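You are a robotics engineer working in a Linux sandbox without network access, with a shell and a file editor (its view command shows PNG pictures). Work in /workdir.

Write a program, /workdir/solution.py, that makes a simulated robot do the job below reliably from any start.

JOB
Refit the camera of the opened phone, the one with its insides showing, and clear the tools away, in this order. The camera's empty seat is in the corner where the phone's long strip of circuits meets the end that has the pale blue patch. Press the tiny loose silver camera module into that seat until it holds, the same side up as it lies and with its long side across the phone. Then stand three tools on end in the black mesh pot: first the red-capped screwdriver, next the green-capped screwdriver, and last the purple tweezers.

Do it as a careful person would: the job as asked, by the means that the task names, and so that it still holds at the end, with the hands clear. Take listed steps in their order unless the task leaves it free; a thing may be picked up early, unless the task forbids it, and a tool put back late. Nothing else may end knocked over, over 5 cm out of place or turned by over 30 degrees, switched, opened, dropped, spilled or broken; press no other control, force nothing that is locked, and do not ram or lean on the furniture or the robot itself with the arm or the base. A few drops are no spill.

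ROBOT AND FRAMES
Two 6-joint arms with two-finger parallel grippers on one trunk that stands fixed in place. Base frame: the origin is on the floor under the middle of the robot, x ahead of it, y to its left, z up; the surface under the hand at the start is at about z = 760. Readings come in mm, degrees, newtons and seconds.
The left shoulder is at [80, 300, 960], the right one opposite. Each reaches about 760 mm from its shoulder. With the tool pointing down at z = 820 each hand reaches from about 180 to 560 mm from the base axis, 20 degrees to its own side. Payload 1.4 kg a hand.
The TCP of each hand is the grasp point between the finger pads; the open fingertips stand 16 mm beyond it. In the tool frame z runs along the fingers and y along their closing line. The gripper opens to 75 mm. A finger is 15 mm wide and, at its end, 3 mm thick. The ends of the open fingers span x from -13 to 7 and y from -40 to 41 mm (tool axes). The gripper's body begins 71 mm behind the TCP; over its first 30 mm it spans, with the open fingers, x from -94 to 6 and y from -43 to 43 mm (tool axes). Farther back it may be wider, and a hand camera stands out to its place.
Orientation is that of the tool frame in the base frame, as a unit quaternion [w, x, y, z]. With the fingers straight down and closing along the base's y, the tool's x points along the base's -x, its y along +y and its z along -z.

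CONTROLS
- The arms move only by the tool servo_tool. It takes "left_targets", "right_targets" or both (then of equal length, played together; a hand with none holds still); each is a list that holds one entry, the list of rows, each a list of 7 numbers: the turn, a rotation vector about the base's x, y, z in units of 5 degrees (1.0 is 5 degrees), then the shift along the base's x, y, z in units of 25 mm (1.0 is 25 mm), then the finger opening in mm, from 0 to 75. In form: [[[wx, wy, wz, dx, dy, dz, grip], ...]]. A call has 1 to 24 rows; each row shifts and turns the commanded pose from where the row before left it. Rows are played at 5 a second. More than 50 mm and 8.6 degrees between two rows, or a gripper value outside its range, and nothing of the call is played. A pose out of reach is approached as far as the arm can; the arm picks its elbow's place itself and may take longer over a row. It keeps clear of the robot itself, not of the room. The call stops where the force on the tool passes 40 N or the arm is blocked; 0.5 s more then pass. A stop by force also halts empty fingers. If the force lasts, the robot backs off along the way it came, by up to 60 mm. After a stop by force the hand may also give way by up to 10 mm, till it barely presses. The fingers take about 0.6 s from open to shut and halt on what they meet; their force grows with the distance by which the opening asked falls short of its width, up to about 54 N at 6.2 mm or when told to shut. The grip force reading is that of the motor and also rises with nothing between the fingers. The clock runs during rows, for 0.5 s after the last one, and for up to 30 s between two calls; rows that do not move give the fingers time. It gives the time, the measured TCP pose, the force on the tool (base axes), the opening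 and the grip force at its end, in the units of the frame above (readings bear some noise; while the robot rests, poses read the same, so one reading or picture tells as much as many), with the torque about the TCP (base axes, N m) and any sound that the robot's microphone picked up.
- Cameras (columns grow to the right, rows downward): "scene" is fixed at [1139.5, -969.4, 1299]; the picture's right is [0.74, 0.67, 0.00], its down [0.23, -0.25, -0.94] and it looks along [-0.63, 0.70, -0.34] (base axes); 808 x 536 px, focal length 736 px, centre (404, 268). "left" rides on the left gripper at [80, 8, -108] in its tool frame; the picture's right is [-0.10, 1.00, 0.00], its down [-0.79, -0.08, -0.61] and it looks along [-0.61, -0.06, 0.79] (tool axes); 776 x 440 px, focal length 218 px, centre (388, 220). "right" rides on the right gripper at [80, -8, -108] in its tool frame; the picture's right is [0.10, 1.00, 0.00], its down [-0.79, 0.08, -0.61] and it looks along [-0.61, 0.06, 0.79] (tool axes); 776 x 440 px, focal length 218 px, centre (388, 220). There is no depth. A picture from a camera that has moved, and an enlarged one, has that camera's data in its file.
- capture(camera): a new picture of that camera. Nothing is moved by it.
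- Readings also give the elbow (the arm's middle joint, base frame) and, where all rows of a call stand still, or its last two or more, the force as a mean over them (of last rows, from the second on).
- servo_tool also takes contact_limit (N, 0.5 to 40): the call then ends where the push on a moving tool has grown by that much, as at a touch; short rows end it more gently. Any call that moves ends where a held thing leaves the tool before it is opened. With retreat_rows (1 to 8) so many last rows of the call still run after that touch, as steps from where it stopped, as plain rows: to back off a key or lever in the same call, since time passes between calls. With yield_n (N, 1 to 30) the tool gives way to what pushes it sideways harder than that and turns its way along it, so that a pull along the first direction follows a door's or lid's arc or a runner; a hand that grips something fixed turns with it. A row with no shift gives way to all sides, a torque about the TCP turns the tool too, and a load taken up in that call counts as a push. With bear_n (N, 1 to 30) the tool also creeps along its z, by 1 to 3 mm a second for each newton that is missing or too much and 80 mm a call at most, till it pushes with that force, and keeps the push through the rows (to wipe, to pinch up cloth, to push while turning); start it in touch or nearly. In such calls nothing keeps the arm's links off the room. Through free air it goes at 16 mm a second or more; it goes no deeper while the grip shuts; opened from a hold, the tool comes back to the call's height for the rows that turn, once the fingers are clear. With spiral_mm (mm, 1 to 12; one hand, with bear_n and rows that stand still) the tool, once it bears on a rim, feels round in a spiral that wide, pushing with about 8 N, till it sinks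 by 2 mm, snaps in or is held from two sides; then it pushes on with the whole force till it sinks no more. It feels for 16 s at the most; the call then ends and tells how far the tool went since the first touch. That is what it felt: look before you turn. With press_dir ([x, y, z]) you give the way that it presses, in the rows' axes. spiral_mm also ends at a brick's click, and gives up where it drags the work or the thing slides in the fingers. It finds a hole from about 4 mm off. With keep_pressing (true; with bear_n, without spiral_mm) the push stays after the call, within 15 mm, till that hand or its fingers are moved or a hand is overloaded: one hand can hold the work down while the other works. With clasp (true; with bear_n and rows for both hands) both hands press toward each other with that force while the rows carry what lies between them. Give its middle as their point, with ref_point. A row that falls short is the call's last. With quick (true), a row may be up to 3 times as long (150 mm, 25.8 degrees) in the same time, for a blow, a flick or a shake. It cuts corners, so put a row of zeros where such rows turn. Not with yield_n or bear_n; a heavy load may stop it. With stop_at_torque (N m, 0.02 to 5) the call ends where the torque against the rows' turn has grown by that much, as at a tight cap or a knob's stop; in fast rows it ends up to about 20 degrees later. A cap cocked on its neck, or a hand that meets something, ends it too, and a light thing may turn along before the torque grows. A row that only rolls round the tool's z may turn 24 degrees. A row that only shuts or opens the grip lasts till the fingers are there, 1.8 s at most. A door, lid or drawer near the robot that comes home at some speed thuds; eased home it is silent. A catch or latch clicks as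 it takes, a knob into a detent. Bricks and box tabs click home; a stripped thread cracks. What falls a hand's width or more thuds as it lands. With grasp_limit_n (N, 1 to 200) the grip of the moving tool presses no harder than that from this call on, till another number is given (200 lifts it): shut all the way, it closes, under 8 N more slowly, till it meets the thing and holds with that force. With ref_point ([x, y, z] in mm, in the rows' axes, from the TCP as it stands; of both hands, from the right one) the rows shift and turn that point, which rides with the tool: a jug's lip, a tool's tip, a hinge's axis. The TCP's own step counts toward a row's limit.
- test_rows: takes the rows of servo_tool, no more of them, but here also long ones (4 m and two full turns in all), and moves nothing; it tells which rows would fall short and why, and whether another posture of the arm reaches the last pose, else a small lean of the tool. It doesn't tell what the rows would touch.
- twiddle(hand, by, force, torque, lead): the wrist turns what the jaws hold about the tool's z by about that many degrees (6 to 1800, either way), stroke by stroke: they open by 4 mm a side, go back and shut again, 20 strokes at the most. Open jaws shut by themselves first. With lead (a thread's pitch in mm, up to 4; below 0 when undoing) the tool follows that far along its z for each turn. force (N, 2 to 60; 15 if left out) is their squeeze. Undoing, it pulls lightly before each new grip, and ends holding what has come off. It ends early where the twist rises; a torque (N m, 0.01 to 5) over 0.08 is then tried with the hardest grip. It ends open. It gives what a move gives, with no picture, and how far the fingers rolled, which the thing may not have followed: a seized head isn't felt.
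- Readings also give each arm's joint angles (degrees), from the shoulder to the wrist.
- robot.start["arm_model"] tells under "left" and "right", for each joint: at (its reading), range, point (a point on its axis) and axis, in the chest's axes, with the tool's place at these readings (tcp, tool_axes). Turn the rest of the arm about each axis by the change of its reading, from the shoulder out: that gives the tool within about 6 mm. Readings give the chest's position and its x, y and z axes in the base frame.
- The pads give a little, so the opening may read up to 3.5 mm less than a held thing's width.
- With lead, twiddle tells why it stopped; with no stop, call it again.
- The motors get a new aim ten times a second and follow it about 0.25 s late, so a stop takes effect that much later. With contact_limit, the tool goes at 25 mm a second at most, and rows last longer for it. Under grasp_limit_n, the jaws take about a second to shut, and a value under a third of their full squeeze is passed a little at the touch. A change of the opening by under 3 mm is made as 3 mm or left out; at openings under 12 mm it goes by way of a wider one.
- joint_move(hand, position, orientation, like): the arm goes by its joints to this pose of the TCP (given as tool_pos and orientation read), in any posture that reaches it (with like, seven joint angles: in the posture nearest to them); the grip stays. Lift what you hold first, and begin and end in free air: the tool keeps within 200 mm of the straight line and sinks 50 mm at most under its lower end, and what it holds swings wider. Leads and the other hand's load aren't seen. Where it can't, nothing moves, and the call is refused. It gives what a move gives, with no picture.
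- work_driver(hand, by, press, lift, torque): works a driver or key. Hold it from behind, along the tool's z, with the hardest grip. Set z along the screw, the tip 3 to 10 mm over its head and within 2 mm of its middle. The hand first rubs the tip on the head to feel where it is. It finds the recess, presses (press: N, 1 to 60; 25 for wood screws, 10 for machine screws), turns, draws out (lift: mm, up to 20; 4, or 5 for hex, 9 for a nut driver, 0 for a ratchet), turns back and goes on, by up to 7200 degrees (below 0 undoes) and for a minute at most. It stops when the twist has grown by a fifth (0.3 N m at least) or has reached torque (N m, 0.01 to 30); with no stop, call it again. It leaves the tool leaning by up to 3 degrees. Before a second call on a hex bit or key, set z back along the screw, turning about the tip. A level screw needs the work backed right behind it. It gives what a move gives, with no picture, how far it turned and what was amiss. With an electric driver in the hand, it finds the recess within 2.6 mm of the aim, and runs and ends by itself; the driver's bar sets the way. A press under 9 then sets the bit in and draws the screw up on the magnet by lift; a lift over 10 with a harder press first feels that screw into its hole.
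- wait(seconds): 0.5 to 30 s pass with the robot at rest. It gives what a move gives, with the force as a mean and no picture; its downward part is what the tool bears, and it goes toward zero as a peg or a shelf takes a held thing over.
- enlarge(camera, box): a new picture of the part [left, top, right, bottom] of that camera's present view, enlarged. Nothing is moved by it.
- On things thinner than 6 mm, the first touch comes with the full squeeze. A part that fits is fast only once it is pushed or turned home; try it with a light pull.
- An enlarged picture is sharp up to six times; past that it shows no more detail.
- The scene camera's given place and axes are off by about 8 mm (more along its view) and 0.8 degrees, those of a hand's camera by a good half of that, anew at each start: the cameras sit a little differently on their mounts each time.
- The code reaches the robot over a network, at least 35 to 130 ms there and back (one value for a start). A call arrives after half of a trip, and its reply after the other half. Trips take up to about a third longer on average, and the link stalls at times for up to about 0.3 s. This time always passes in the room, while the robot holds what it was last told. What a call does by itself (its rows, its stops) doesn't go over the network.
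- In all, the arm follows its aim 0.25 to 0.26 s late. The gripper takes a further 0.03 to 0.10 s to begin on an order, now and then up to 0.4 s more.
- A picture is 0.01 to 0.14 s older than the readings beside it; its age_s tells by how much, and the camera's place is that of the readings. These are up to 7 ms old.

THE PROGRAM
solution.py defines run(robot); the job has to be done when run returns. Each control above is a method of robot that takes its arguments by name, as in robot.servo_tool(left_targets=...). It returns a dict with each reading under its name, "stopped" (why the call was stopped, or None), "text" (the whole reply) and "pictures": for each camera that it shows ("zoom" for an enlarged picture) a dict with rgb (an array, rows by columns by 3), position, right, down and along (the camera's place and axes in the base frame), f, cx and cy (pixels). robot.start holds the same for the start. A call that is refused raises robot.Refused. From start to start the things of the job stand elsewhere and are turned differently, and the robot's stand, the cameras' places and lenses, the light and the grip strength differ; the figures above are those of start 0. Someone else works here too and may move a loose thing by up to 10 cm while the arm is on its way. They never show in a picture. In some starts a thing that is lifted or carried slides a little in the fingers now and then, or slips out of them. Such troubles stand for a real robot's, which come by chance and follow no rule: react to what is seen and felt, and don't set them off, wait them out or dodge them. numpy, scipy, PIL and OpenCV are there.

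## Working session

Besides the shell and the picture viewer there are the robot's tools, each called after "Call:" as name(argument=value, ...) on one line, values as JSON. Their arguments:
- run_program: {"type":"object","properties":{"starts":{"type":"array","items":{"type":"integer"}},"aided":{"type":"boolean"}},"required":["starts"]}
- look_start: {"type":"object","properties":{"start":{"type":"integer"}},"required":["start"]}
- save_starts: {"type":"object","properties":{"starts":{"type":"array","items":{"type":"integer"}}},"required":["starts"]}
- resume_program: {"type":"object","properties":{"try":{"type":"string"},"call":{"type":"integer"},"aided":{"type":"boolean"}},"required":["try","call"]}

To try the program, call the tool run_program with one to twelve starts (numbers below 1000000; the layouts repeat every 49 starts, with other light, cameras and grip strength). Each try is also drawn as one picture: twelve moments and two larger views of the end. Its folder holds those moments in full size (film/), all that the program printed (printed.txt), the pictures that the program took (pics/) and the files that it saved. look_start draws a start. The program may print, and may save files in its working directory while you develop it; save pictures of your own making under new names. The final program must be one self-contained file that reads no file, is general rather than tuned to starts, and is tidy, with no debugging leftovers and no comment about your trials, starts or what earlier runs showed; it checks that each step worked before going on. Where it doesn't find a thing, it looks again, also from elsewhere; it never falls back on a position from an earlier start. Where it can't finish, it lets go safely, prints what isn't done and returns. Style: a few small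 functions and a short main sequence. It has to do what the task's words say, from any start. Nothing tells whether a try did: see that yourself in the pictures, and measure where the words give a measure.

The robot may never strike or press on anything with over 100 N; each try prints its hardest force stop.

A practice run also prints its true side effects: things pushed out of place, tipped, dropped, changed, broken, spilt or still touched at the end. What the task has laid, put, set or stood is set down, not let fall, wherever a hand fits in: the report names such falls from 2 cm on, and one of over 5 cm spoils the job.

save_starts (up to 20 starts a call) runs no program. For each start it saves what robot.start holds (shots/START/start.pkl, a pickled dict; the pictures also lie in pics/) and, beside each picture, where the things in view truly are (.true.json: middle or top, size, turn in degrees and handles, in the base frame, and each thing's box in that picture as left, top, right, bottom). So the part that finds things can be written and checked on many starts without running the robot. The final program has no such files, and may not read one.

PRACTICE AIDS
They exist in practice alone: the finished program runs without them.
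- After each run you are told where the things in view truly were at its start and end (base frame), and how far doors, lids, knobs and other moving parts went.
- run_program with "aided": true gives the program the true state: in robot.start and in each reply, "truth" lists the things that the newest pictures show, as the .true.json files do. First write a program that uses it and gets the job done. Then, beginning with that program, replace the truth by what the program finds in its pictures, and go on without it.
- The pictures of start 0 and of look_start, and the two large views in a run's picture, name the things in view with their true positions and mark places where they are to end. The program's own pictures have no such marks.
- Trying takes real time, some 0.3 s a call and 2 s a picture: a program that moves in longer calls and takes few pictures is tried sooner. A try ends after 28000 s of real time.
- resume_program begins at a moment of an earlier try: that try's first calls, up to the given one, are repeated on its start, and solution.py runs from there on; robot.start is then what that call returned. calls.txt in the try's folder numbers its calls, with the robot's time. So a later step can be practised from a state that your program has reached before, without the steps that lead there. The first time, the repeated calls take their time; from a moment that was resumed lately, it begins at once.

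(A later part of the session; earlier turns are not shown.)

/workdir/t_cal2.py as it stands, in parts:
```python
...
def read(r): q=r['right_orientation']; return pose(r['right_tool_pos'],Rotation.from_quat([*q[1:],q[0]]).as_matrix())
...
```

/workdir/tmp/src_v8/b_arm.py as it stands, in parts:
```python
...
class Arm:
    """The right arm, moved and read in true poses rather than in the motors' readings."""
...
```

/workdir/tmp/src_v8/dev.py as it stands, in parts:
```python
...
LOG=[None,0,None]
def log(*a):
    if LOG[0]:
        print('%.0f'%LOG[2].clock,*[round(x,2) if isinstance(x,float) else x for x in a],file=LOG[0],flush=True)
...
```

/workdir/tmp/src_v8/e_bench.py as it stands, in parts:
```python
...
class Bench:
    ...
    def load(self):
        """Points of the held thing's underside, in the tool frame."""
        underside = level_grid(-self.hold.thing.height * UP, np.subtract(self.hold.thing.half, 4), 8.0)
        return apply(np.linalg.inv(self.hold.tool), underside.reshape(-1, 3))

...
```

```bash
cd /workdir && cat src/d_find.py src/e_bench.py
```

```text
# ---------------------------------------------------------------- finding things

MAT, STEEL, BOARD = (75, 85, 105), (185, 187, 190), (52, 52, 50)
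FLOOR, LENS, PURPLE = (140, 146, 152), (30, 30, 32), (185, 110, 220)


def tint(*weights):
    """A cue that mixes red, green and blue on a scale where the light's strength and colour only add a constant."""
    return lambda image, step: cv2.GaussianBlur(np.float32(np.log(image + 12.0) @ weights), (3, 3), 0.7)


lightness, redness, greenness, warmth = tint(0.33, 0.33, 0.33), tint(1, -1, 0), tint(-0.5, 1, -0.5), tint(0.5, 0.5, -1)


def outlines(image, step):
    """A cue for edges and thin lines, be they light or dark."""
    return cv2.GaussianBlur(np.sqrt(np.hypot(*np.gradient(lightness(image, step)))), None, 1.5 / step)


class Thing:
    """A thing as seen from above: the height of its face, the box that is compared, its cues and painted patches.

    A patch is (x from, x to, y from, y to, corner radius, colour); a tool's working end points along its +x.
    The relief tells by such rectangles how high the thing stands in the fingers' way.
    """

    def __init__(self, name, height, half, cues, patches, yaws=360, least=0.6):
        self.name, self.height, self.half, self.cues, self.patches = name, height, half, cues, patches
        self.step, self.least, self.small = min(2.7, np.sqrt(np.prod(half)) / 13), least, max(half) < 20
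        self.yaws = np.arange(0, yaws, 100 * self.step / max(half))
        self.relief = [(-half[0] - 3, half[0] + 3, -half[1] - 2, half[1] + 2, 1)]

    def drawn(self, step):
        spots = level_grid([0, 0, 0], self.half, step)[..., :2]
        image = np.zeros(spots.shape[:2] + (3,)) + MAT
        for x0, x1, y0, y1, radius, colour in self.patches:
            beyond = np.abs(spots - [(x0 + x1) / 2, (y0 + y1) / 2]) - [(x1 - x0) / 2 - radius, (y1 - y0) / 2 - radius]
            distance = np.linalg.norm(np.maximum(beyond, 0), axis=2) + np.minimum(beyond.max(2), 0) - radius
            image += np.clip(0.5 - distance / (1.5 * step), 0, 1)[..., None] * (colour - image)
        return image


def screwdriver(name, cap, cue):
    return Thing(name, 7, (68, 12), (lightness, cue), [
        (37, 63, -1.2, 1.2, 0, (110, 110, 110)), (10, 38, -3.8, 3.8, 0, STEEL), (-54, 22, -4.7, 4.7, 0, STEEL),
        (-63, -52, -9.7, 9.7, 4, cap)])


PHONE = Thing("phone", 3, (82, 42), (lightness, outlines), [
    (-77.5, 77.5, -37, 37, 9, STEEL), (-75.5, 75.5, -35, 35, 7, FLOOR), (-60.5, 48, 13.5, 34, 0, BOARD),
    (48.5, 74.5, -33, 34, 3, BOARD), (-75.5, -53.5, -32, 6, 1, BOARD), (-73.6, -61.3, 10.2, 27.8, 0, BOARD),
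    (-25.5, -2, 15, 33, 0, STEEL), (2.5, 14.5, 26, 33, 0, FLOOR), (-38.5, -18.5, -14, 7, 4, (155, 170, 195)),
    (-71.5, -62.5, -13, -1, 0, STEEL), (-60.5, -57, -29, -10, 0, FLOOR), (53.5, 67.5, 13, 25, 0, (165, 140, 105)),
    (50.5, 58.5, -7, 4, 0, FLOOR), (67.5, 74.5, -4, 6, 0, FLOOR)], least=0.5)
PHONE.relief = [(-84, 84, -44, 44, 1), (-78, 78, -38, 38, 7), (-74, 74, -34, 34, 1.5), (-59, 74, 13, 34, 4.5),
                (48, 74, -34, 34, 4.5), (-74, -53, -34, 8, 4.5)]
SEAT_IN_PHONE = pose([-67.5, 19, 0], turn("z", 90))
SEAT = Thing("seat", 1, (10.4, 7.2), (lightness,), [
    (-20, 20, -20, 20, 0, FLOOR), (-8.8, 8.8, -6.15, 6.15, 0, BOARD)], yaws=180)
MODULE = Thing("camera module", 3, (12, 9), (lightness, warmth), [
    (-8, 8, -5, 5, 0.8, (140, 138, 135)), (-6.7, -1.3, -2.7, 2.7, 2.7, LENS), (1.3, 6.7, -2.7, 2.7, 2.7, LENS)],
    yaws=180, least=0.56)
LENSES = Thing("camera module", 3, (7.6, 4.4), (lightness,), MODULE.patches, yaws=180, least=0.78)
BACK = Thing("camera module", 3, (10, 7), (lightness, warmth), [(-8, 8, -5, 5, 0.3, (170, 170, 175))],
             yaws=180, least=0.86)
POT = Thing("pot", 6, (50, 50), (warmth,), [
    (-40, 40, -40, 40, 40, (45, 44, 41)), (-36, 36, -36, 36, 36, (60, 59, 55))], yaws=1, least=0.72)
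RED = screwdriver("red-capped screwdriver", (175, 45, 55), redness)
GREEN = screwdriver("green-capped screwdriver", (110, 165, 70), greenness)
TWEEZERS = Thing("pair of purple tweezers", 5, (68, 12), (outlines, greenness), [
    (0, 42, -5.5, -3, 0, BOARD), (0, 42, 3, 5.5, 0, BOARD), (40, 60, -3, 3, 0, BOARD),
    (-64, -50, -3.3, 3.3, 3.3, PURPLE), (-57, -40, -5.3, 5.3, 5, PURPLE), (-47, 0, -7.3, 7.3, 7, PURPLE),
    (-10, 7, -6.2, 6.2, 2, PURPLE)])


def mosaic(views, grid):
    """The median of the colours that the views show at a grid of points."""
    samples = np.sort([view.sample(grid) for view in views], axis=0)
    count = np.isfinite(samples).sum(0, keepdims=True)
    return (np.take_along_axis(samples, (count - 1) // 2, 0) + np.take_along_axis(samples, count // 2, 0))[0] / 2


def likeness(image, template):
    seen = np.isfinite(image)
    return max(0.0, np.corrcoef(image[seen], template[seen])[0, 1]) if seen.mean() > 0.3 else 0.0


def search(views, thing, centre, reach, yaws):
    """The pose within reach of centre, at one of the yaws, at which the views look most like the thing."""
    step = thing.step
    grid = level_grid(centre, reach + max(thing.half), step)
    seen, drawn = mosaic(views, grid), thing.drawn(step)
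    seen = np.where(np.isfinite(seen), seen, np.nanmedian(seen, axis=(0, 1)))
    pairs = [(cue(seen, step), cue(drawn, step)) for cue in thing.cues]
    middle, best = (len(seen) - 1) / 2, (-1.0, pose(centre))
    for yaw in yaws:
        spin = cv2.getRotationMatrix2D((middle, middle), -yaw, 1)
        scores = [cv2.matchTemplate(cv2.warpAffine(image, spin, image.shape, borderMode=cv2.BORDER_REPLICATE), template,
                                    cv2.TM_CCOEFF_NORMED).clip(0) for image, template in pairs]
        _, score, _, corner = cv2.minMaxLoc(np.prod(scores, axis=0))
        if score > best[0]:
            offset = step * (np.array(corner[::-1]) + (np.array(drawn.shape[:2]) - 1) / 2 - middle)
            best = score, pose(grid.mean((0, 1)), turn("z", yaw)) @ pose([*offset, 0])
    return best[1]


def refine(views, thing, guess):
    """The pose near guess that fits the views best, and how well it does (1 at most)."""
    step = max(thing.half) / 80
    templates, flat = [cue(thing.drawn(step), step) for cue in thing.cues], level_grid([0, 0, 0], thing.half, step)

    def moved(x):
        return guess @ pose([x[0], x[1], 0], turn("z", np.degrees(x[2] / max(thing.half))))

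    def misfit(x):
        seen = mosaic(views, apply(moved(x), flat))
        scores = [likeness(cue(seen, step), template) for cue, template in zip(thing.cues, templates)]
        return -np.prod(scores) ** (1 / len(scores))

    options = dict(initial_simplex=2 * step * np.r_[np.zeros((1, 3)), np.eye(3)], xatol=step / 10, fatol=1e-3)
    best = minimize(misfit, np.zeros(3), method="Nelder-Mead", options=options)
    return moved(best.x), -best.fun


def locate(views, thing, centre=None, reach=250.0):
    """The thing's pose and its score, at any yaw and anywhere on the bench unless a centre is given."""
    centre = MIDDLE + thing.height * UP if centre is None else centre
    return refine(views, thing, search(views, thing, centre, reach, thing.yaws))


def confirm(view, thing, expected, least, reach=9.0):
    """The exact pose of a thing that has to be seen about where it is expected."""
    place, score = refine([view], thing, search([view], thing, expected[:3, 3], reach, [yaw_of(expected)]))
    log("confirm", thing.name, fmt(np.linalg.inv(expected) @ place), score)  #D
    dump([view], "confirm")  #D
    if score < least or np.linalg.norm((place - expected)[:3, 3]) > 1.5 * reach:
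        raise Unseen(f"the {thing.name} is not where it should be")
    return place


# ---------------------------------------------------------------- the bench and the room on it

POT_FLOOR, POT_RIM, WALL, CLUTTER = 767.0, 858.0, 35.0, 22.0
POT_WALL = np.array([[*turn("z", angle)[:2, 0] * 39, z]
                     for angle in range(0, 360, 8) for z in np.linspace(POT_FLOOR, POT_RIM, 12)])
OVERVIEW = [(350, -370, 935, -10, 0), (350, -160, 935, 20, 0), (430, -260, 935, 0, 10),
            (530, -370, 945, -10, 25), (530, -170, 945, 15, 25)]
# What the log of red, green and blue must exceed the mat's by, in each of two mixes, to count as a tool's colour.
COLOURS = {RED: [(1.7, -1.7, 0), (1.4, 0, -1.4)], GREEN: [(-9, 9, 0), (0, 2.5, -2.5)],
           TWEEZERS: [(3.5, -3.5, 0), (0, -4.5, 4.5)]}


@cache
def hand_faces(opening):
    return [ConvexHull(part).equations for part in hand_parts(opening)]


def gap(tool, opening, points):
    """The least distance between the hand and the points."""
    near = apply(np.linalg.inv(tool), points)
    return min((near @ faces[:, :3].T + faces[:, 3]).max(1).min() for faces in hand_faces(opening))


def clutter_in(views):
    """A map of the bench in 2 mm cells: 0 where the mat is bare, else 1."""
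    seen = mosaic(views, bench_grid(2.0, 2.0))
    cues = [cue(seen, 2) for cue in (lightness, redness, warmth)]
    light, red, warm = (cue - np.nanmedian(cue[40:-40, 50:-50]) for cue in cues)
    edges = cv2.morphologyEx(np.nan_to_num(light), cv2.MORPH_GRADIENT, np.ones((3, 3))) > 0.25
    return cv2.medianBlur(np.uint8(~((np.hypot(red, warm) < 0.11) & (light < 0.55)) | edges), 5)


def tools_in(views, pot):
    """The tools whose colour all views show at one spot about the pot's rim, each with that spot."""
    spots = np.array([level_grid([*pot[:2, 3], z], 54, 2.0) for z in range(848, 892, 2)])
    seen = np.log(np.array([[view.sample(layer) for layer in spots] for view in views]) + 12.0)
    seen -= np.nanmedian(np.log(mosaic(views, bench_grid(2.0, 8.0)) + 12.0), axis=(0, 1))
    shown, found = np.isfinite(seen[..., 0]).sum(0), {}
    for thing, mixes in COLOURS.items():
        coloured = maximum_filter((seen @ np.transpose(mixes)).min(-1) > 1, (1, 3, 3, 3)).sum(0)
        there = spots[(coloured >= 2) & (coloured > 0.7 * shown)]
        log("   in pot", thing.name, len(there), there.mean(0) if len(there) else "")  #D
        if len(there) > 50:
            found[thing] = np.median(there, axis=0)
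    return found


class Bench:
    """What the latest pictures tell of the bench, and ways of the hand over it."""

    def __init__(self, arm):
        self.arm, self.views, self.heights, self.pot, self.standing = arm, [], None, None, {}
        self.pot_foot, self.level, self.hold, self.taken_at = None, POT_RIM + 15, None, None
        self.chance = np.random.default_rng(0)

    def look_over(self):
        """Take new pictures of the whole bench, each time from slightly different places."""
        self.views, scene = [], None
        for x, y, z, yaw, pitch in OVERVIEW[::self.chance.choice([1, -1])]:
            dx, dy, spin = self.chance.uniform(-20, 20, 3)
            self.travel(self.raised(pose([x + dx, y + dy, z], pointing(yaw + spin, pitch))))
            self.views.append(self.arm.look())
            scene = scene or SceneView(self.arm)
        dump(self.views, "over")  #D
        self.heights, self.pot = np.float32(CLUTTER * clutter_in(self.views)), self.find(POT)
        self.standing, self.pot_foot = tools_in(self.views, self.pot), self.foot_of_pot(scene, 8.0)
        log("foot seen", np.isfinite(self.pot_foot).mean())  #D

    def find(self, thing):
        place, score = locate(self.views, thing)
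        log("find", thing.name, fmt(place), score)  #D
        if score < thing.least:
            raise Failed(f"the {thing.name} is not to be seen")
        return place

    def foot_of_pot(self, scene, margin):
        """The warmth of colour that the fixed camera shows where the pot was found."""
        dump([scene], "scene")  #D
        return cv2.GaussianBlur(warmth(scene.sample(level_grid(self.pot[:3, 3], 66, 2.0), margin), 2), (9, 9), 2)

    def pot_moved(self):
        """Whether the blue mat now shows where the pot stood."""
        bared = (self.pot_foot - self.foot_of_pot(SceneView(self.arm), 0.0) > 0.1).sum()
        log("pot bared", bared)  #D
        return bared > 350

    def check_pot(self):
        if self.pot_moved():
            raise Failed("the pot has been moved")

    def mark(self, thing, place):
        """Put the relief of a thing that was found on the map of heights."""
        x, y, _ = np.moveaxis(apply(np.linalg.inv(place), bench_grid(2.0, 2.0)), -1, 0)
        unmarked = self.heights % CLUTTER == 0
        for x0, x1, y0, y1, height in thing.relief:
            self.heights[unmarked & (x0 < x) & (x < x1) & (y0 < y) & (y < y1)] = height

    def height_at(self, points, within=0):
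        """How high things may stand over the mat at these points, or within that distance of them."""
        heights = cv2.dilate(self.heights, cv2.getStructuringElement(cv2.MORPH_ELLIPSE, (within + 1, within + 1)))
        cells = np.round((points[..., :2] - bench_grid(2.0, 2.0)[0, 0, :2]) / 2).astype(int)
        cells = cells.clip(0, np.array(heights.shape) - 1)
        return heights[cells[..., 0], cells[..., 1]]

    def room_beside(self, tool, opening):
        """How far the hand stays from the pot and the wall."""
        to_wall = WALL - apply(tool, np.vstack(hand_parts(opening)))[:, 1].max()
        return min(to_wall, gap(tool, opening, POT_WALL + [*self.pot[:2, 3], 0]))

    def room(self, tool, opening):
        """How far the hand stays from the pot, the wall and the low things on the bench; negative out of reach."""
        if not self.arm.reaches(tool, 8.0):
            return -99.0
        over_bench = apply(tool, np.vstack(hand_parts(opening)[2:]))[:, 2].min() - TABLE
        return min(self.room_beside(tool, opening), over_bench - 16)

    def load(self):
        """Points of the held thing's underside, in the tool frame."""
        underside = level_grid(-self.hold.thing.height * UP, np.subtract(self.hold.thing.half, 4), 8.0)
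        return apply(np.linalg.inv(self.hold.tool), underside.reshape(-1, 3))

    def raised(self, tool, level=None):
        """The pose lifted until the hand and its load are over that level, and drawn in as far as the arm needs."""
        points = np.vstack(hand_parts(0) + ([self.load()] if self.arm.holding() else []))
        tool = shifted(tool, UP * max(0.0, (level or self.level) - apply(tool, points)[:, 2].min()))
        outward = turn("z", bearing_of(tool))[:, 0]
        drawn_in = (shifted(tool, by * outward) for by in sorted(range(-120, 120, 5), key=abs))
        return next((drawn for drawn in drawn_in if self.arm.reaches(drawn)), tool)

    def travel(self, goal):
        """Up, across and down, high over all things."""
        for stop in (self.raised(self.arm.tool()), self.raised(goal), goal):
            self.arm.settle(stop, 7.0, 3)

    def routes(self, start, goal):
        """Curved ways between two poses; first those that are short and lead most over bare mat."""
        share = np.linspace(0, 1, 25)[:, None]
        bends = self.chance.normal(0, 1, (2, 1500, 1, 3)) * np.linspace(0, 110, 1500)[:, None, None] * [1, 1, 0]
        bends = 3 * share * (1 - share) * bends
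        curves = (1 - share) * (start[:3, 3] + bends[0]) + share * (goal[:3, 3] + bends[1])
        lengths = np.linalg.norm(np.diff(curves, axis=1), axis=2)
        costs = (lengths * (1 + 3 * np.sqrt(self.height_at(curves[:, 1:], 10)))).sum(1)
        spin = spin_between(start, goal)
        for curve in curves[np.argsort(costs)[np.unique(np.geomspace(1, 700, 30).astype(int)) - 1]]:
            for turned in np.clip([1.3 * share, 3 * share, 3 * share - 2], 0, 1)[..., 0]:
                yield [pose(spot, turn("z", (part - 1) * spin) @ goal[:3, :3]) for spot, part in zip(curve, turned)]

    def lifts_for(self, route):
        """How far each pose of the route must rise for the hand and its load to clear all things; may be infinite."""
        load = self.load()
        swept = np.array([apply(tool, load) for tool in route])
        if np.linalg.norm(swept[..., :2] - self.pot[:2, 3], axis=-1).min() < 44:
            return np.full(len(route), np.inf)
        lifts = (TABLE + self.height_at(swept, 10) + 3 - swept[..., 2]).max(1).clip(0)
        for index, tool in enumerate(route):
            lifts[index] = next((lift for lift in np.arange(lifts[index], 60, 12)
                                 if self.room(shifted(tool, lift * UP), round(self.arm.opening)) > 5), np.inf)
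            if np.isinf(lifts[index]):
                break
        return maximum_filter(lifts, 5)

    def carry(self, goal):
        """Bring the load over the goal as close to the bench as the things on it allow, so that it can't fall far."""
        up, over = (self.raised(tool, TABLE + 15) for tool in (self.arm.tool(), goal))
        least, best = np.inf, None
        for rank, route in enumerate(self.routes(up, over)):
            if rank < least and rank + (lifts := self.lifts_for(route)).sum() / 2 < least:
                least, best = rank + lifts.sum() / 2, [shifted(tool, lift * UP) for tool, lift in zip(route, lifts)]
        if best is None:
            log("carry high")  #D
            return self.travel(self.raised(goal))
        log("carry", least, fmt(goal), "lifts", np.array([b[2, 3] - up[2, 3] for b in best[::2]]).round())  #D
        self.arm.settle(best[0], 1.5, 4)
        self.arm.move(*best[2::2])


# ---------------------------------------------------------------- planning

# A way to take a thing from above: the pose of the tool in the thing's frame, with the fingertips on the bench.
Grip = namedtuple("Grip", "thing tool along pitch width opening cost")
# From a grip to where the camera sees that spot in front of the fingertips: from above, and from close beside it.
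STAND_OFF, BESIDE = pose([-4, 0, -30]), pose([-12, 0, -4])


def grips_of(thing, flat=True):
    """All ways to take the thing; a module that doesn't lie flat on the mat is also taken off its middle."""
    if thing.small:
        holds = [(along, spin, 16 if spin % 180 else 10)
                 for along in ((0,) if flat else (0, -6, 6)) for spin in (0, 90, 180, 270)]
    else:
        holds = [(along, spin, 15 if thing is TWEEZERS else 9.5) for along in (-30, -5, 22) for spin in (0, 180)]
    pitches = (-20, -10) * thing.small + (0, 10, 20, 30, 36, 42)
    grips = []
    for (along, spin, width), pitch in product(holds, pitches):
        tips = turn("z", spin % 180) @ [along, 0, (1.0 if pitch else 0.0) - thing.height]
        tool = pose(tips, pointing(spin, pitch)) @ pose([-min(6, pitch / 5), 0, -16])
        cost = abs(pitch) / 4 + (0 if flat else abs(along) / 2 + (16 - width))
        grips.append(Grip(thing, tool, along, pitch, width, round(width + (12 if flat else 8)), cost))
    return grips


# The module is tipped onto its long edge by taking it with the hand pitched forward and letting go pitched backward.
TIPPING = next(grip for grip in grips_of(BACK) if grip.pitch == 42 and grip.width == 16)
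TIPPED = pose([0, -1, 5], pointing(90, -35)) @ pose([-6, 0, -16])


def hand_cost(bench, place, grip, way_in=STAND_OFF):
    """How awkward it is to hold the thing at that place; infinite where the hand can't be."""
    tool = place @ grip.tool
    room = bench.room(tool, grip.opening)
    if room < 6 or bench.room(tool @ way_in, grip.opening) < 7:
        return np.inf
    to_tools = min([gap(tool, grip.opening, [top]) for top in bench.standing.values()], default=99.0)
    stretch, toward_wall = (40 - joints_of(tool)[2]) / 1.5, (tool[1, 3] - 100 * tool[1, 0] + 20) / 10
    return np.clip([20 - room, 20 - to_tools, stretch, toward_wall], 0, None).sum()


def grip_cost(bench, place, grip):
    """The cost of taking the thing there, which grows where the fingers may land on something beside it."""
    fingers = [(x, side * (grip.opening / 2 + y), 16) for x in range(-12, 8, 3) for y in (0, 3, 6) for side in (-1, 1)]
    ledges = bench.height_at(apply(place @ grip.tool, fingers)) - (place[2, 3] - TABLE - grip.thing.height)
    return hand_cost(bench, place, grip) + grip.cost + 40 * np.clip(ledges / 2 - 0.5, 0, 1).mean()


def cheapest(bench, choices):
    """The choice of (cost, ...) that costs least, with a little chance in it so that a second try differs."""
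    possible = [choice for choice in choices if np.isfinite(choice[0])]
    return min(possible, key=lambda choice: choice[0] + bench.chance.uniform(0, 2), default=None)


def bare_spots(bench, thing, place):
    """(cost, pose) in which the thing could lie clear of all else: first those near it and far from the mat's edge."""
    around = level_grid([0, 0, 0], (thing.half[0] + 25, 45), 5.0).reshape(-1, 3)
    under = (np.abs(around[:, :2]) < (thing.half[0] + 8, 18)).all(1)
    edge = bench_grid(2.0, 2.0)[np.argmax((bench.heights[:, 70:-70] > 0).mean(1) < 0.6), 0, 0]
    spots = [pose([x, y, TABLE + thing.height], turn("z", yaw) @ place[:3, :3])
             for x, y, yaw in product(range(280, 621, 15), range(-420, -79, 15), range(0, 360, 20))]
    costs = [np.linalg.norm(spot[:3] - place[:3], axis=0) @ [1, 0, 0, 0.05] + max(0.0, edge + 110 - spot[0, 3]) / 5
             for spot in spots]
    for index in np.argsort(costs):
        heights = bench.height_at(apply(spots[index], around))
        if heights[under].max() <= 1:
            yield costs[index] + 40 * heights.clip(0, 1).mean(), spots[index]


def turning_cost(grip, place, goal):
    """The cost of the hand's turn on a low carry, during which its body sweeps far over the bench."""
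    return (spin_between(place @ grip.tool, goal @ grip.tool) / 45) ** 2 if grip.thing.small else 0.0


def regrip_cost(bench, onward, spot):
    """The cost of going on from the spot with the best of the onward (grip, goal)."""
    return min(hand_cost(bench, spot, grip) + grip.cost + turning_cost(grip, spot, goal) for grip, goal in onward)


def tipping_cost(bench, spot):
    """The cost of tipping the module over at the spot, which brings the hand's body down close to the bench."""
    under_body = bench.height_at(apply(spot, level_grid([0, 72, 0], (48, 72), 4.0)))
    if under_body.max() > 7 or not bench.arm.reaches(spot @ TIPPED, 8.0) or bench.room_beside(spot @ TIPPED, 28) < 15:
        return np.inf
    return hand_cost(bench, spot, TIPPING) + 5 * under_body.mean()


def first_grips(bench, thing, place, flat):
    """(cost, grip) of the best ways to take the thing where it lies."""
    first = [(cost + bench.chance.uniform(0, 2 if flat else 8), grip) for grip in grips_of(thing, flat)
             if np.isfinite(cost := grip_cost(bench, place, grip))]
    return sorted(first, key=lambda choice: choice[0])[:30]


def plan_laying(bench, thing, place, first, cost_after):
    """One of the first (cost, grip), and a bare spot near the place for which cost_after(spot) is low."""
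    choices = []
    for far, spot in bare_spots(bench, thing, place):
        if np.isfinite(later := far + cost_after(spot)):
            choice = cheapest(bench, [(cost + hand_cost(bench, spot, grip) + later, grip, spot)
                                      for cost, grip in first])
            choices += [choice] if choice else []
        if len(choices) == 60:
            break
    if not choices:
        raise Failed(f"the hand has no room to move the {thing.name}")
    return cheapest(bench, choices)[1:]


def endings(bench, thing, place, goals):
    """(cost, grip, goal) for each grip in which the hand fits at one of the goals (cost, pose), the best first."""
    way_in, most_pitch = (BESIDE, 10) if thing.small else (STAND_OFF, 20)
    ends = [cheapest(bench, [(cost + hand_cost(bench, goal, grip, way_in) + turning_cost(grip, place, goal), grip, goal)
                             for cost, goal in goals]) for grip in grips_of(thing) if grip.pitch <= most_pitch]
    if not any(ends):
        raise Failed(f"the hand can't bring the {thing.name} to its place")
    return sorted(filter(None, ends), key=lambda end: end[0] + end[1].cost)


def plan(bench, thing, place, goals, flat):
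    """A grip, one of the goals and True; or, where the grip has to change on the way, a grip, a spot and False."""
    ends = endings(bench, thing, place, goals)
    # A hand that is pitched backward runs out of reach in a wide turn.
    direct = cheapest(bench, [(cost + grip_cost(bench, place, grip), grip, goal) for cost, grip, goal in ends
                              if grip.pitch >= 0 or turning_cost(grip, place, goal) < 7])
    if direct and flat:
        return *direct[1:], True
    onward = partial(regrip_cost, bench, [end[1:] for end in ends[:4]])
    return *plan_laying(bench, thing, place, first_grips(bench, thing, place, flat), onward), False
```

```bash
cd /workdir && cat src/dev.py build.sh final.sh sheet.py; ls runs/041_start308 runs/041_start308/pics; cat runs/041_start308/printed.txt
```

```text
# ---- dev helpers
import pickle,sys,time
np.set_printoptions(precision=2,suppress=True,linewidth=200)
def dump_views(name,views,**k):
    pickle.dump(dict(views=[dict(rgb=v.rgb,joints=v.joints,opening=v.opening,lens=v.lens) for v in views],errors=views[0].arm.errors,stand=views[0].arm.stand,**k),open(name,'wb'))
def load_views(name):
    D=pickle.load(open(name,'rb')); arm=Arm.__new__(Arm); arm.errors=D['errors']; arm.stand=D.get('stand',np.eye(4)); V=[]
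    for d in D['views']:
        v=View.__new__(View); v.__dict__.update(d); v.arm=arm; V.append(v)
    return arm,V,D
def resumed(robot,name):
    robot.start['pictures']=robot.capture(camera='right')['pictures']
    a0,V,D=load_views(name); arm=Arm(robot); arm.errors,arm.stand=a0.errors,a0.stand; arm.grip=float(round(arm.opening)); arm.look()
    for v in V: v.arm=arm
    return arm,V
def fmt(T): 
    R=T[:3,:3]; return '%s yaw %.1f'%(T[:3,3],yaw_of(T))
KNOWN=('clock','left_','right_tool_pos','right_orientation','right_wrist_force','right_mean force','right_torque','right_gripper','right_joint angles','right_elbow','right joints allow','chest ','truth')
def odd(reply): return [l[:200] for l in reply['text'].split('\n') if not l.startswith(KNOWN)]
LOG=[None,0,None]
def log(*a):
    if LOG[0]:
        print('%.0f'%LOG[2].clock,*[round(x,2) if isinstance(x,float) else x for x in a],file=LOG[0],flush=True)
def dump(views,tag):
    if LOG[0]: LOG[1]+=1; dump_views('v%03d_%s.pkl'%(LOG[1],tag),views); log('dump',LOG[1],tag)
def start_log(arm): LOG[0]=open('log.txt','w'); LOG[2]=arm
#!/bin/bash
# dev build: library parts + dev helpers + stdin
cd /workdir; cat src/[a-y]_*.py src/dev.py > lib.py; cat lib.py - > solution.py
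#!/bin/bash
# final build: the parts without their #D lines
cd /workdir; cat src/[a-y]_*.py | grep -v '#D$' > solution.py
import cv2,sys,numpy as np,os
def sheet(ims,cols=4,w=388,h=220,out='tmp/a.png',names=None):
    o=[]
    for i,m in enumerate(ims):
        k=min(w/m.shape[1],h/m.shape[0]); r=cv2.resize(m,None,fx=k,fy=k,interpolation=cv2.INTER_AREA if k<1 else cv2.INTER_CUBIC)
        c=np.zeros((h,w,3),np.uint8); c[:min(h,r.shape[0]),:min(w,r.shape[1])]=r[:h,:w]
        if names: cv2.putText(c,str(names[i]),(3,14),0,.45,(0,255,255))
        o.append(c)
    while len(o)%cols: o.append(o[0]*0)
    cv2.imwrite(out,np.vstack([np.hstack(o[i:i+cols]) for i in range(0,len(o),cols)]))
if __name__=='__main__':
    cols,w=int(sys.argv[1]),int(sys.argv[2]); fs=sys.argv[3:]
    sheet([cv2.imread(f) for f in fs],cols,w,w*440//776,names=[os.path.basename(f)[:-4] for f in fs])
runs/041_start308:
calls.txt
film
film.png
pics
printed.txt
solution.py

runs/041_start308/pics:
000_left.json
000_left.png
000_right.json
000_right.png
000_scene.json
000_scene.png
004_right.json
004_right.png
008_right.json
008_right.png
012_right.json
012_right.png
016_right.json
016_right.png
019_right.json
019_right.png
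023_right.json
023_right.png
029_right.json
029_right.png
034_right.json
034_right.png
039_right.json
039_right.png
044_right.json
044_right.png
049_right.json
049_right.png
053_right.json
053_right.png
057_right.json
057_right.png
058_scene.json
058_scene.png
062_right.json
062_right.png
066_right.json
066_right.png
069_right.json
069_right.png
073_right.json
073_right.png
079_scene.json
079_scene.png
082_zoom.json
082_zoom.png
094_scene.json
094_scene.png
108_right.json
108_right.png
109_scene.json
109_scene.png
113_right.json
113_right.png
117_right.json
117_right.png
120_right.json
120_right.png
123_right.json
123_right.png
127_zoom.json
127_zoom.png
133_zoom.json
133_zoom.png
154_right.json
154_right.png
155_scene.json
155_scene.png
158_right.json
158_right.png
161_right.json
161_right.png
164_right.json
164_right.png
168_right.json
168_right.png
171_zoom.json
171_zoom.png
177_zoom.json
177_zoom.png
197_right.json
197_right.png
198_scene.json
198_scene.png
201_right.json
201_right.png
204_right.json
204_right.png
207_right.json
207_right.png
211_right.json
211_right.png
214_zoom.json
214_zoom.png
217_zoom.json
217_zoom.png
223_zoom.json
223_zoom.png
242_right.json
242_right.png
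243_scene.json
243_scene.png
246_right.json
246_right.png
249_right.json
249_right.png
252_right.json
252_right.png
256_right.json
256_right.png
260_zoom.json
260_zoom.png
263_zoom.json
263_zoom.png
267_zoom.json
267_zoom.png
288_right.json
288_right.png
289_scene.json
289_scene.png
293_right.json
293_right.png
297_right.json
297_right.png
300_right.json
300_right.png
303_right.json
303_right.png
307_right.json
307_right.png
308_scene.json
308_scene.png
311_right.json
311_right.png
314_right.json
314_right.png
317_right.json
317_right.png
320_right.json
320_right.png
323_right.json
323_right.png
324_scene.json
324_scene.png
327_right.json
327_right.png
331_right.json
331_right.png
334_right.json
334_right.png
337_right.json
337_right.png
340_right.json
340_right.png
341_scene.json
341_scene.png
344_right.json
344_right.png
347_right.json
347_right.png
350_right.json
350_right.png
353_right.json
353_right.png
356_right.json
356_right.png
357_scene.json
357_scene.png
360_right.json
360_right.png
363_right.json
363_right.png
366_right.json
366_right.png
369_right.json
369_right.png
372_right.json
372_right.png
373_scene.json
373_scene.png
376_right.json
376_right.png
379_right.json
379_right.png
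382_right.json
382_right.png
385_right.json
385_right.png
388_right.json
388_right.png
389_scene.json
389_scene.png
392_right.json
392_right.png
395_right.json
395_right.png
398_right.json
398_right.png
404_right.json
404_right.png
407_right.json
407_right.png
408_scene.json
408_scene.png
411_right.json
411_right.png
414_right.json
414_right.png
417_right.json
417_right.png
420_right.json
420_right.png
423_right.json
423_right.png
424_scene.json
424_scene.png
427_right.json
427_right.png
430_right.json
430_right.png
433_right.json
433_right.png
437_right.json
437_right.png
Trying again: stopped in row 1 (right hand): the held thing left the tool
Trying again: the camera module has not snapped in
Trying again: the camera module has not snapped in
Trying again: the camera module has not snapped in
Trying again: the camera module has not snapped in
Trying again: the phone is not to be seen
Trying again: the phone is not to be seen
Trying again: the phone is not to be seen
Trying again: the phone is not to be seen
Trying again: the phone is not to be seen
Trying again: the phone is not to be seen
Trying again: the phone is not to be seen
Trying again: the phone is not to be seen
Trying again: the phone is not to be seen
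Not done: refit the camera; stand the red-capped screwdriver in the pot; stand the green-capped screwdriver in the pot; stand the purple tweezers in the pot
```

```bash
cd /workdir && P=runs/041_start308/pics; python sheet.py 3 600 $P/{082,127,133,171,177,214,217,223,260,263,267}_zoom.png $P/297_right.png; sed -n 60,250p runs/041_start308/calls.txt | cut -c1-170
```

```text
60 91.1 s capture
61 96.3 s servo_tool
62 101.8 s servo_tool
63 104.8 s servo_tool
64 104.9 s capture
65 107.1 s servo_tool
66 108.2 s wait
67 108.3 s enlarge
68 109.7 s servo_tool
69 110.5 s servo_tool
70 111.2 s servo_tool
71 112.0 s servo_tool
72 112.8 s servo_tool
73 113.7 s servo_tool
74 115.5 s servo_tool
75 116.2 s servo_tool
76 118.8 s servo_tool
77 118.9 s capture
78 120.2 s servo_tool
79 121.0 s servo_tool
80 121.8 s servo_tool
81 122.6 s servo_tool
82 128.1 s servo_tool
83 129.2 s servo_tool
84 130.4 s servo_tool
85 132.0 s wait
86 133.8 s servo_tool
87 138.8 s servo_tool
88 139.9 s wait
89 140.0 s capture
90 140.1 s capture
91 142.6 s servo_tool
92 143.7 s wait
93 144.7 s wait
94 144.9 s capture
95 147.3 s servo_tool
96 148.4 s wait
97 148.5 s capture
98 150.9 s servo_tool
99 152.0 s wait
100 152.1 s capture
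101 155.1 s servo_tool
102 156.2 s wait
103 156.3 s capture
104 162.3 s servo_tool
105 163.3 s wait
106 163.4 s enlarge
107 165.3 s servo_tool
108 166.9 s servo_tool
109 167.7 s servo_tool
110 168.8 s wait
111 168.9 s enlarge
112 170.1 s servo_tool
113 170.9 s servo_tool
114 171.7 s servo_tool
115 173.5 s servo_tool
116 176.1 s servo_tool
117 178.7 s servo_tool
118 181.3 s servo_tool
119 184.3 s servo_tool
120 185.9 s servo_tool
121 187.5 s servo_tool
122 189.1 s servo_tool
123 190.5 s servo_tool
124 191.5 s servo_tool
125 193.1 s servo_tool
126 195.9 s servo_tool
127 197.0 s wait
128 198.1 s wait
129 198.2 s capture
130 198.3 s capture
131 200.7 s servo_tool
132 201.8 s wait
133 201.9 s capture
134 204.3 s servo_tool
135 205.4 s wait
136 205.5 s capture
137 207.3 s servo_tool
138 208.4 s wait
139 208.5 s capture
140 211.1 s servo_tool
141 212.2 s wait
142 212.3 s capture
143 219.6 s servo_tool
144 220.7 s wait
145 220.8 s enlarge
146 222.9 s servo_tool
147 224.6 s servo_tool
148 225.3 s servo_tool
149 226.4 s wait
150 226.5 s enlarge
151 227.7 s servo_tool
152 228.5 s servo_tool
153 229.4 s servo_tool
154 231.2 s servo_tool
155 233.8 s servo_tool
156 236.3 s servo_tool
157 238.9 s servo_tool
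158 241.9 s servo_tool
159 243.6 s servo_tool
160 245.1 s servo_tool
161 246.7 s servo_tool
162 248.3 s servo_tool
163 249.7 s servo_tool
164 250.7 s servo_tool
165 252.3 s servo_tool
166 255.5 s servo_tool
167 256.6 s wait
168 256.7 s capture
169 256.8 s capture
170 259.4 s servo_tool
171 260.5 s wait
172 260.6 s capture
173 263.1 s servo_tool
174 264.1 s wait
175 264.2 s capture
176 267.6 s servo_tool
177 268.7 s wait
178 268.8 s capture
179 271.2 s servo_tool
180 272.3 s wait
181 272.4 s capture
182 279.4 s servo_tool
183 280.5 s wait
184 280.6 s enlarge
185 284.1 s servo_tool
186 285.2 s wait
187 285.3 s enlarge
188 287.5 s servo_tool
189 289.1 s servo_tool
190 289.9 s servo_tool
191 291.0 s wait
192 291.1 s enlarge
193 292.2 s servo_tool
194 293.0 s servo_tool
195 293.8 s servo_tool
196 294.6 s servo_tool
197 296.4 s servo_tool
198 299.0 s servo_tool
199 301.6 s servo_tool
200 304.2 s servo_tool
201 307.2 s servo_tool
202 308.8 s servo_tool
203 310.4 s servo_tool
204 312.0 s servo_tool
205 313.2 s servo_tool
206 314.2 s servo_tool
207 315.8 s servo_tool
208 318.5 s servo_tool
209 319.6 s wait
210 319.6 s capture
211 319.7 s capture
212 322.4 s servo_tool
213 323.5 s wait
214 323.6 s capture
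215 325.4 s servo_tool
216 326.5 s wait
217 326.6 s capture
218 329.6 s servo_tool
219 330.7 s wait
220 330.8 s capture
221 333.2 s servo_tool
222 334.0 s servo_tool
223 335.1 s wait
224 335.2 s capture
225 343.3 s servo_tool
226 344.4 s wait
227 344.5 s enlarge
228 348.9 s servo_tool
229 350.0 s wait
230 350.1 s enlarge
231 352.1 s servo_tool
232 353.9 s servo_tool
233 355.0 s wait
234 355.1 s enlarge
235 356.4 s servo_tool
236 357.3 s servo_tool
237 358.1 s servo_tool
238 359.9 s servo_tool
239 362.5 s servo_tool
240 365.1 s servo_tool
241 367.7 s servo_tool
242 370.7 s servo_tool
243 372.3 s servo_tool
244 373.9 s servo_tool
245 375.6 s servo_tool
246 377.2 s servo_tool
247 379.2 s servo_tool
248 380.3 s servo_tool
249 382.1 s servo_tool
250 385.6 s servo_tool
```

View /workdir/tmp/a.png

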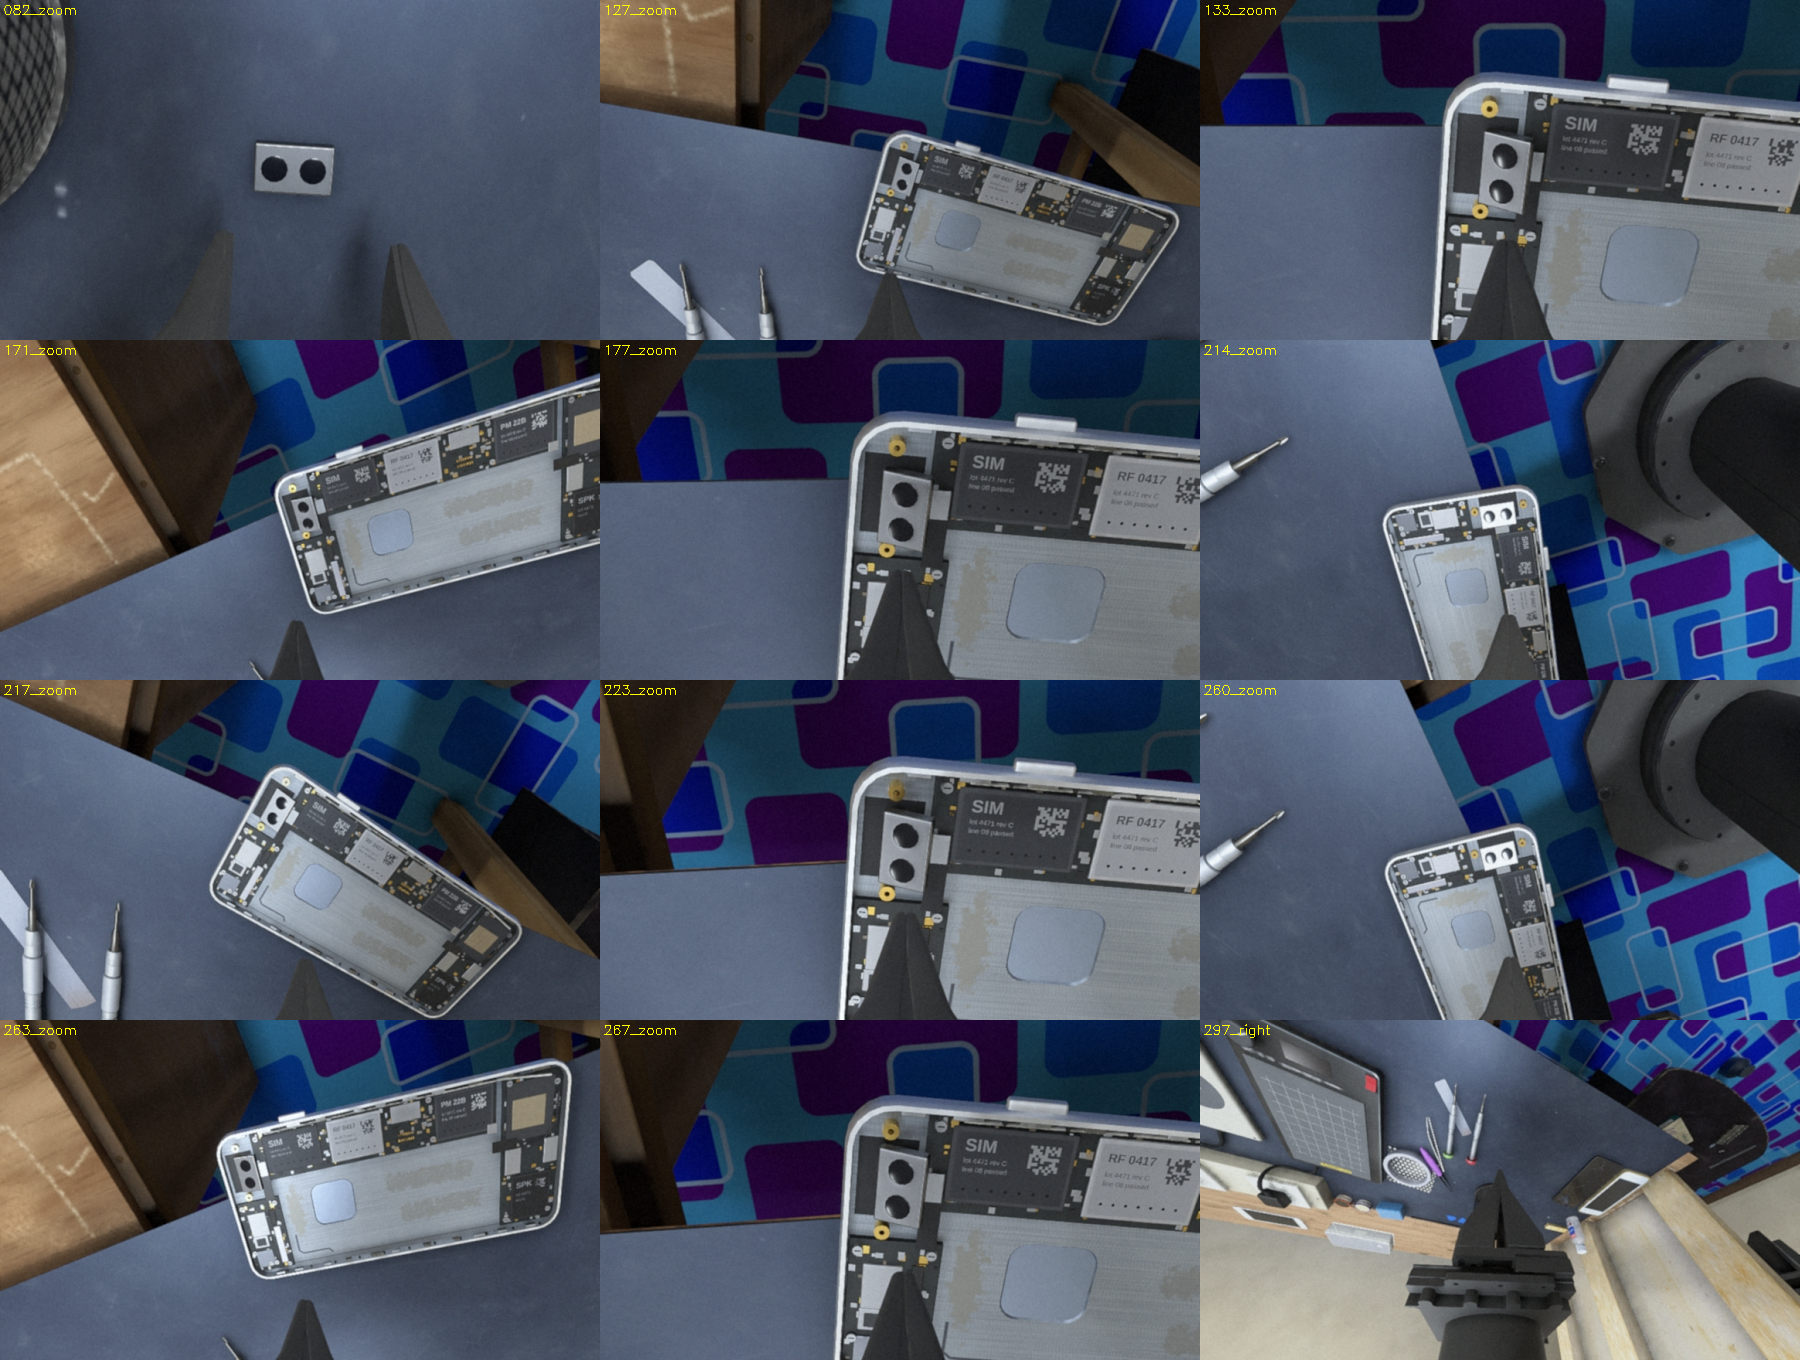

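```bash
cd /workdir && cat >> src/dev.py <<'EOF'
_note=Arm.note
def _noted(self,reply):
    _note(self,reply)
    if LOG[0] and reply.get('truth') and 'zoom' in reply.get('pictures',{}):
        for t in reply['truth']:
            if 'module' in str(t.get('name','')) or 'open' in str(t.get('name','')): log('   TRUE',{k:v for k,v in t.items() if 'box' not in k})
EOF
python - <<'EOF'
import re
s=open('/workdir/src/dev.py').read()
s=s.replace("    if LOG[0] and reply.get('truth') and 'zoom' in reply.get('pictures',{}):\n","    pass\n    if LOG[0] and reply.get('truth') and 'zoom' in reply.get('pictures',{}):\n").replace("    pass\n","")
open('/workdir/src/dev.py','w').write(s)
EOF
ls shots | head -3; f=$(ls shots/*/pics/*right.true.json | head -1); python -c "
import json,sys
d=json.load(open('$f')); print(type(d)); 
for t in (d if isinstance(d,list) else d.get('things',d)): print(t)
" | cut -c1-260 | head -20; grep -n "def look" -A16 src/b_arm.py | tail -5
```

```text
0
1
10
<class 'dict'>
{'name': 'opened phone', 'centre': [419.0, -161.0, 763.0], 'size': [155.0, 74.0, 7.0], 'yaw': 144.0, 'tilt': 0, 'foot_top_z': [760.0, 767.0], 'box': [432, 109, 579, 231]}
{'name': 'red-capped screwdriver', 'centre': [478.0, -267.0, 766.0], 'size': [10.0, 9.0, 118.0], 'yaw': 87.0, 'tilt': 86, 'foot_top_z': [756.0, 775.0], 'box': [398, 169, 407, 248]}
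{'name': 'pen pot', 'centre': [624.0, -197.0, 809.0], 'size': [80.0, 80.0, 98.0], 'yaw': 109.0, 'tilt': 0, 'foot_top_z': [760.0, 858.0], 'box': [404, 266, 438, 331]}
{'name': 'green-capped screwdriver', 'centre': [482.0, -310.0, 766.0], 'size': [10.0, 9.0, 118.0], 'yaw': 87.0, 'tilt': 87, 'foot_top_z': [757.0, 775.0], 'box': [365, 168, 374, 248]}
{'name': 'purple tweezers', 'centre': [478.0, -373.0, 764.0], 'size': [127.0, 15.0, 8.0], 'yaw': -171.0, 'tilt': 0, 'foot_top_z': [760.0, 768.0], 'box': [308, 155, 332, 241]}
{'name': 'steel pry card', 'centre': [463.0, -310.0, 760.0], 'size': [88.0, 18.0, 0.0], 'yaw': -138.0, 'tilt': 0, 'foot_top_z': [760.0, 760.0], 'box': [343, 168, 395, 222]}
{'name': 'purple tweezers leg', 'centre': [481.0, -375.0, 764.0], 'moves': 'turns', 'axis': [0.0, 0.0, -1.0], 'pivot': [527.0, -365.0, 764.0], 'now': -0.0, 'shut_open': [0.0, 1.0], 'box': [305, 155, 317, 201]}
{'name': 'heating plate switch', 'centre': [463.0, -418.0, 780.0], 'handles': [[469.0, -419.0, 785.0]], 'moves': 'turns', 'axis': [0.05, 1.0, 0.0], 'pivot': [464.0, -418.0, 779.0], 'now': -11.0, 'shut_open': [-11.0, 11.0], 'box': [269, 189, 282, 205]}
{'name': 'green swivel cap', 'centre': [543.0, -302.0, 770.0], 'moves': 'turns', 'axis': [0.99, 0.12, 0.06], 'pivot': [543.0, -302.0, 770.0], 'now': -2.9, 'shut_open': [0.0, 360.0], 'box': [364, 242, 378, 254]}
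{'name': 'red swivel cap', 'centre': [539.0, -259.0, 770.0], 'moves': 'turns', 'axis': [0.99, 0.13, 0.06], 'pivot': [539.0, -259.0, 770.0], 'now': -2.9, 'shut_open': [0.0, 360.0], 'box': [394, 243, 408, 254]}
{'name': 'steel tweezers leg', 'centre': [548.0, -329.0, 763.0], 'moves': 'turns', 'axis': [0.0, 0.0, -1.0], 'pivot': [586.0, -308.0, 763.0], 'now': -0.0, 'shut_open': [0.0, 1.0], 'box': [338, 213, 368, 269]}
{'name': 'steel tweezers', 'centre': [543.0, -325.0, 763.0], 'size': [115.0, 8.0, 6.0], 'yaw': -154.0, 'tilt': 0, 'foot_top_z': [760.0, 766.0], 'box': [341, 213, 369, 269]}
{'name': 'camera module', 'centre': [540.0, -170.0, 761.0], 'size': [10.0, 16.0, 3.0], 'yaw': -82.0, 'tilt': 0, 'foot_top_z': [760.0, 763.0]}
{'name': 'tape roll', 'centre': [616.0, -370.0, 770.0], 'size': [90.0, 88.0, 15.0], 'yaw': -160.0, 'tilt': 0, 'foot_top_z': [762.0, 777.0], 'box': [317, 253, 354, 295]}
{'name': 'heating plate dial', 'centre': [464.0, -541.0, 788.0], 'handles': [[464.0, -541.0, 790.0]], 'moves': 'turns', 'axis': [0.0, 0.0, -1.0], 'pivot': [464.0, -541.0, 779.0], 'now': 0.0, 'shut_open': [0.0, 240.0], 'box': [138, 179, 167, 200]}
{'name': 'white phone', 'centre': [506.0, 79.0, 765.0], 'size': [70.0, 151.0, 7.0], 'yaw': -85.0, 'tilt': 0, 'foot_top_z': [761.0, 769.0], 'box': [577, 210, 688, 282]}
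204-        corner = np.clip(whole.pixels(at) - size / zoom / 2, 0, size - size / zoom - 0.01)
205-        reply = self.robot.enlarge(camera="right", box=[*corner.tolist(), *(corner + size / zoom).tolist()])
206-        return View(self, reply["pictures"]["zoom"])
207-
208-
```

```bash
cd /workdir && python - <<'EOF'
s=open('/workdir/src/dev.py').read()
i=s.index('_note=Arm.note')
s=s[:i]+'''_enl=[None]
def watch_truth(robot):
    enlarge=robot.enlarge
    def spy(**k):
        r=enlarge(**k)
        try:
            T=r.get('truth') or []
            if isinstance(T,dict): T=T.get('things',[])
            for t in T:
                if t['name'] in ('camera module','opened phone'): log('   TRUE',t['name'],t['centre'],t.get('yaw'),t.get('tilt'),t.get('foot_top_z'))
        except Exception as e: log('   truth?',repr(e))
        return r
    try: robot.enlarge=spy
    except Exception as e: log('no spy',repr(e))
'''
s=s.replace("LOG[2]=arm\n","LOG[2]=arm; watch_truth(arm.robot)\n")
open('/workdir/src/dev.py','w').write(s)
EOF
./build.sh </dev/null; python -c "import ast;ast.parse(open('solution.py').read())"; tail -18 src/dev.py
```

```text
        print('%.0f'%LOG[2].clock,*[round(x,2) if isinstance(x,float) else x for x in a],file=LOG[0],flush=True)
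def dump(views,tag):
    if LOG[0]: LOG[1]+=1; dump_views('v%03d_%s.pkl'%(LOG[1],tag),views); log('dump',LOG[1],tag)
def start_log(arm): LOG[0]=open('log.txt','w'); LOG[2]=arm; watch_truth(arm.robot)
_enl=[None]
def watch_truth(robot):
    enlarge=robot.enlarge
    def spy(**k):
        r=enlarge(**k)
        try:
            T=r.get('truth') or []
            if isinstance(T,dict): T=T.get('things',[])
            for t in T:
                if t['name'] in ('camera module','opened phone'): log('   TRUE',t['name'],t['centre'],t.get('yaw'),t.get('tilt'),t.get('foot_top_z'))
        except Exception as e: log('   truth?',repr(e))
        return r
    try: robot.enlarge=spy
    except Exception as e: log('no spy',repr(e))
```

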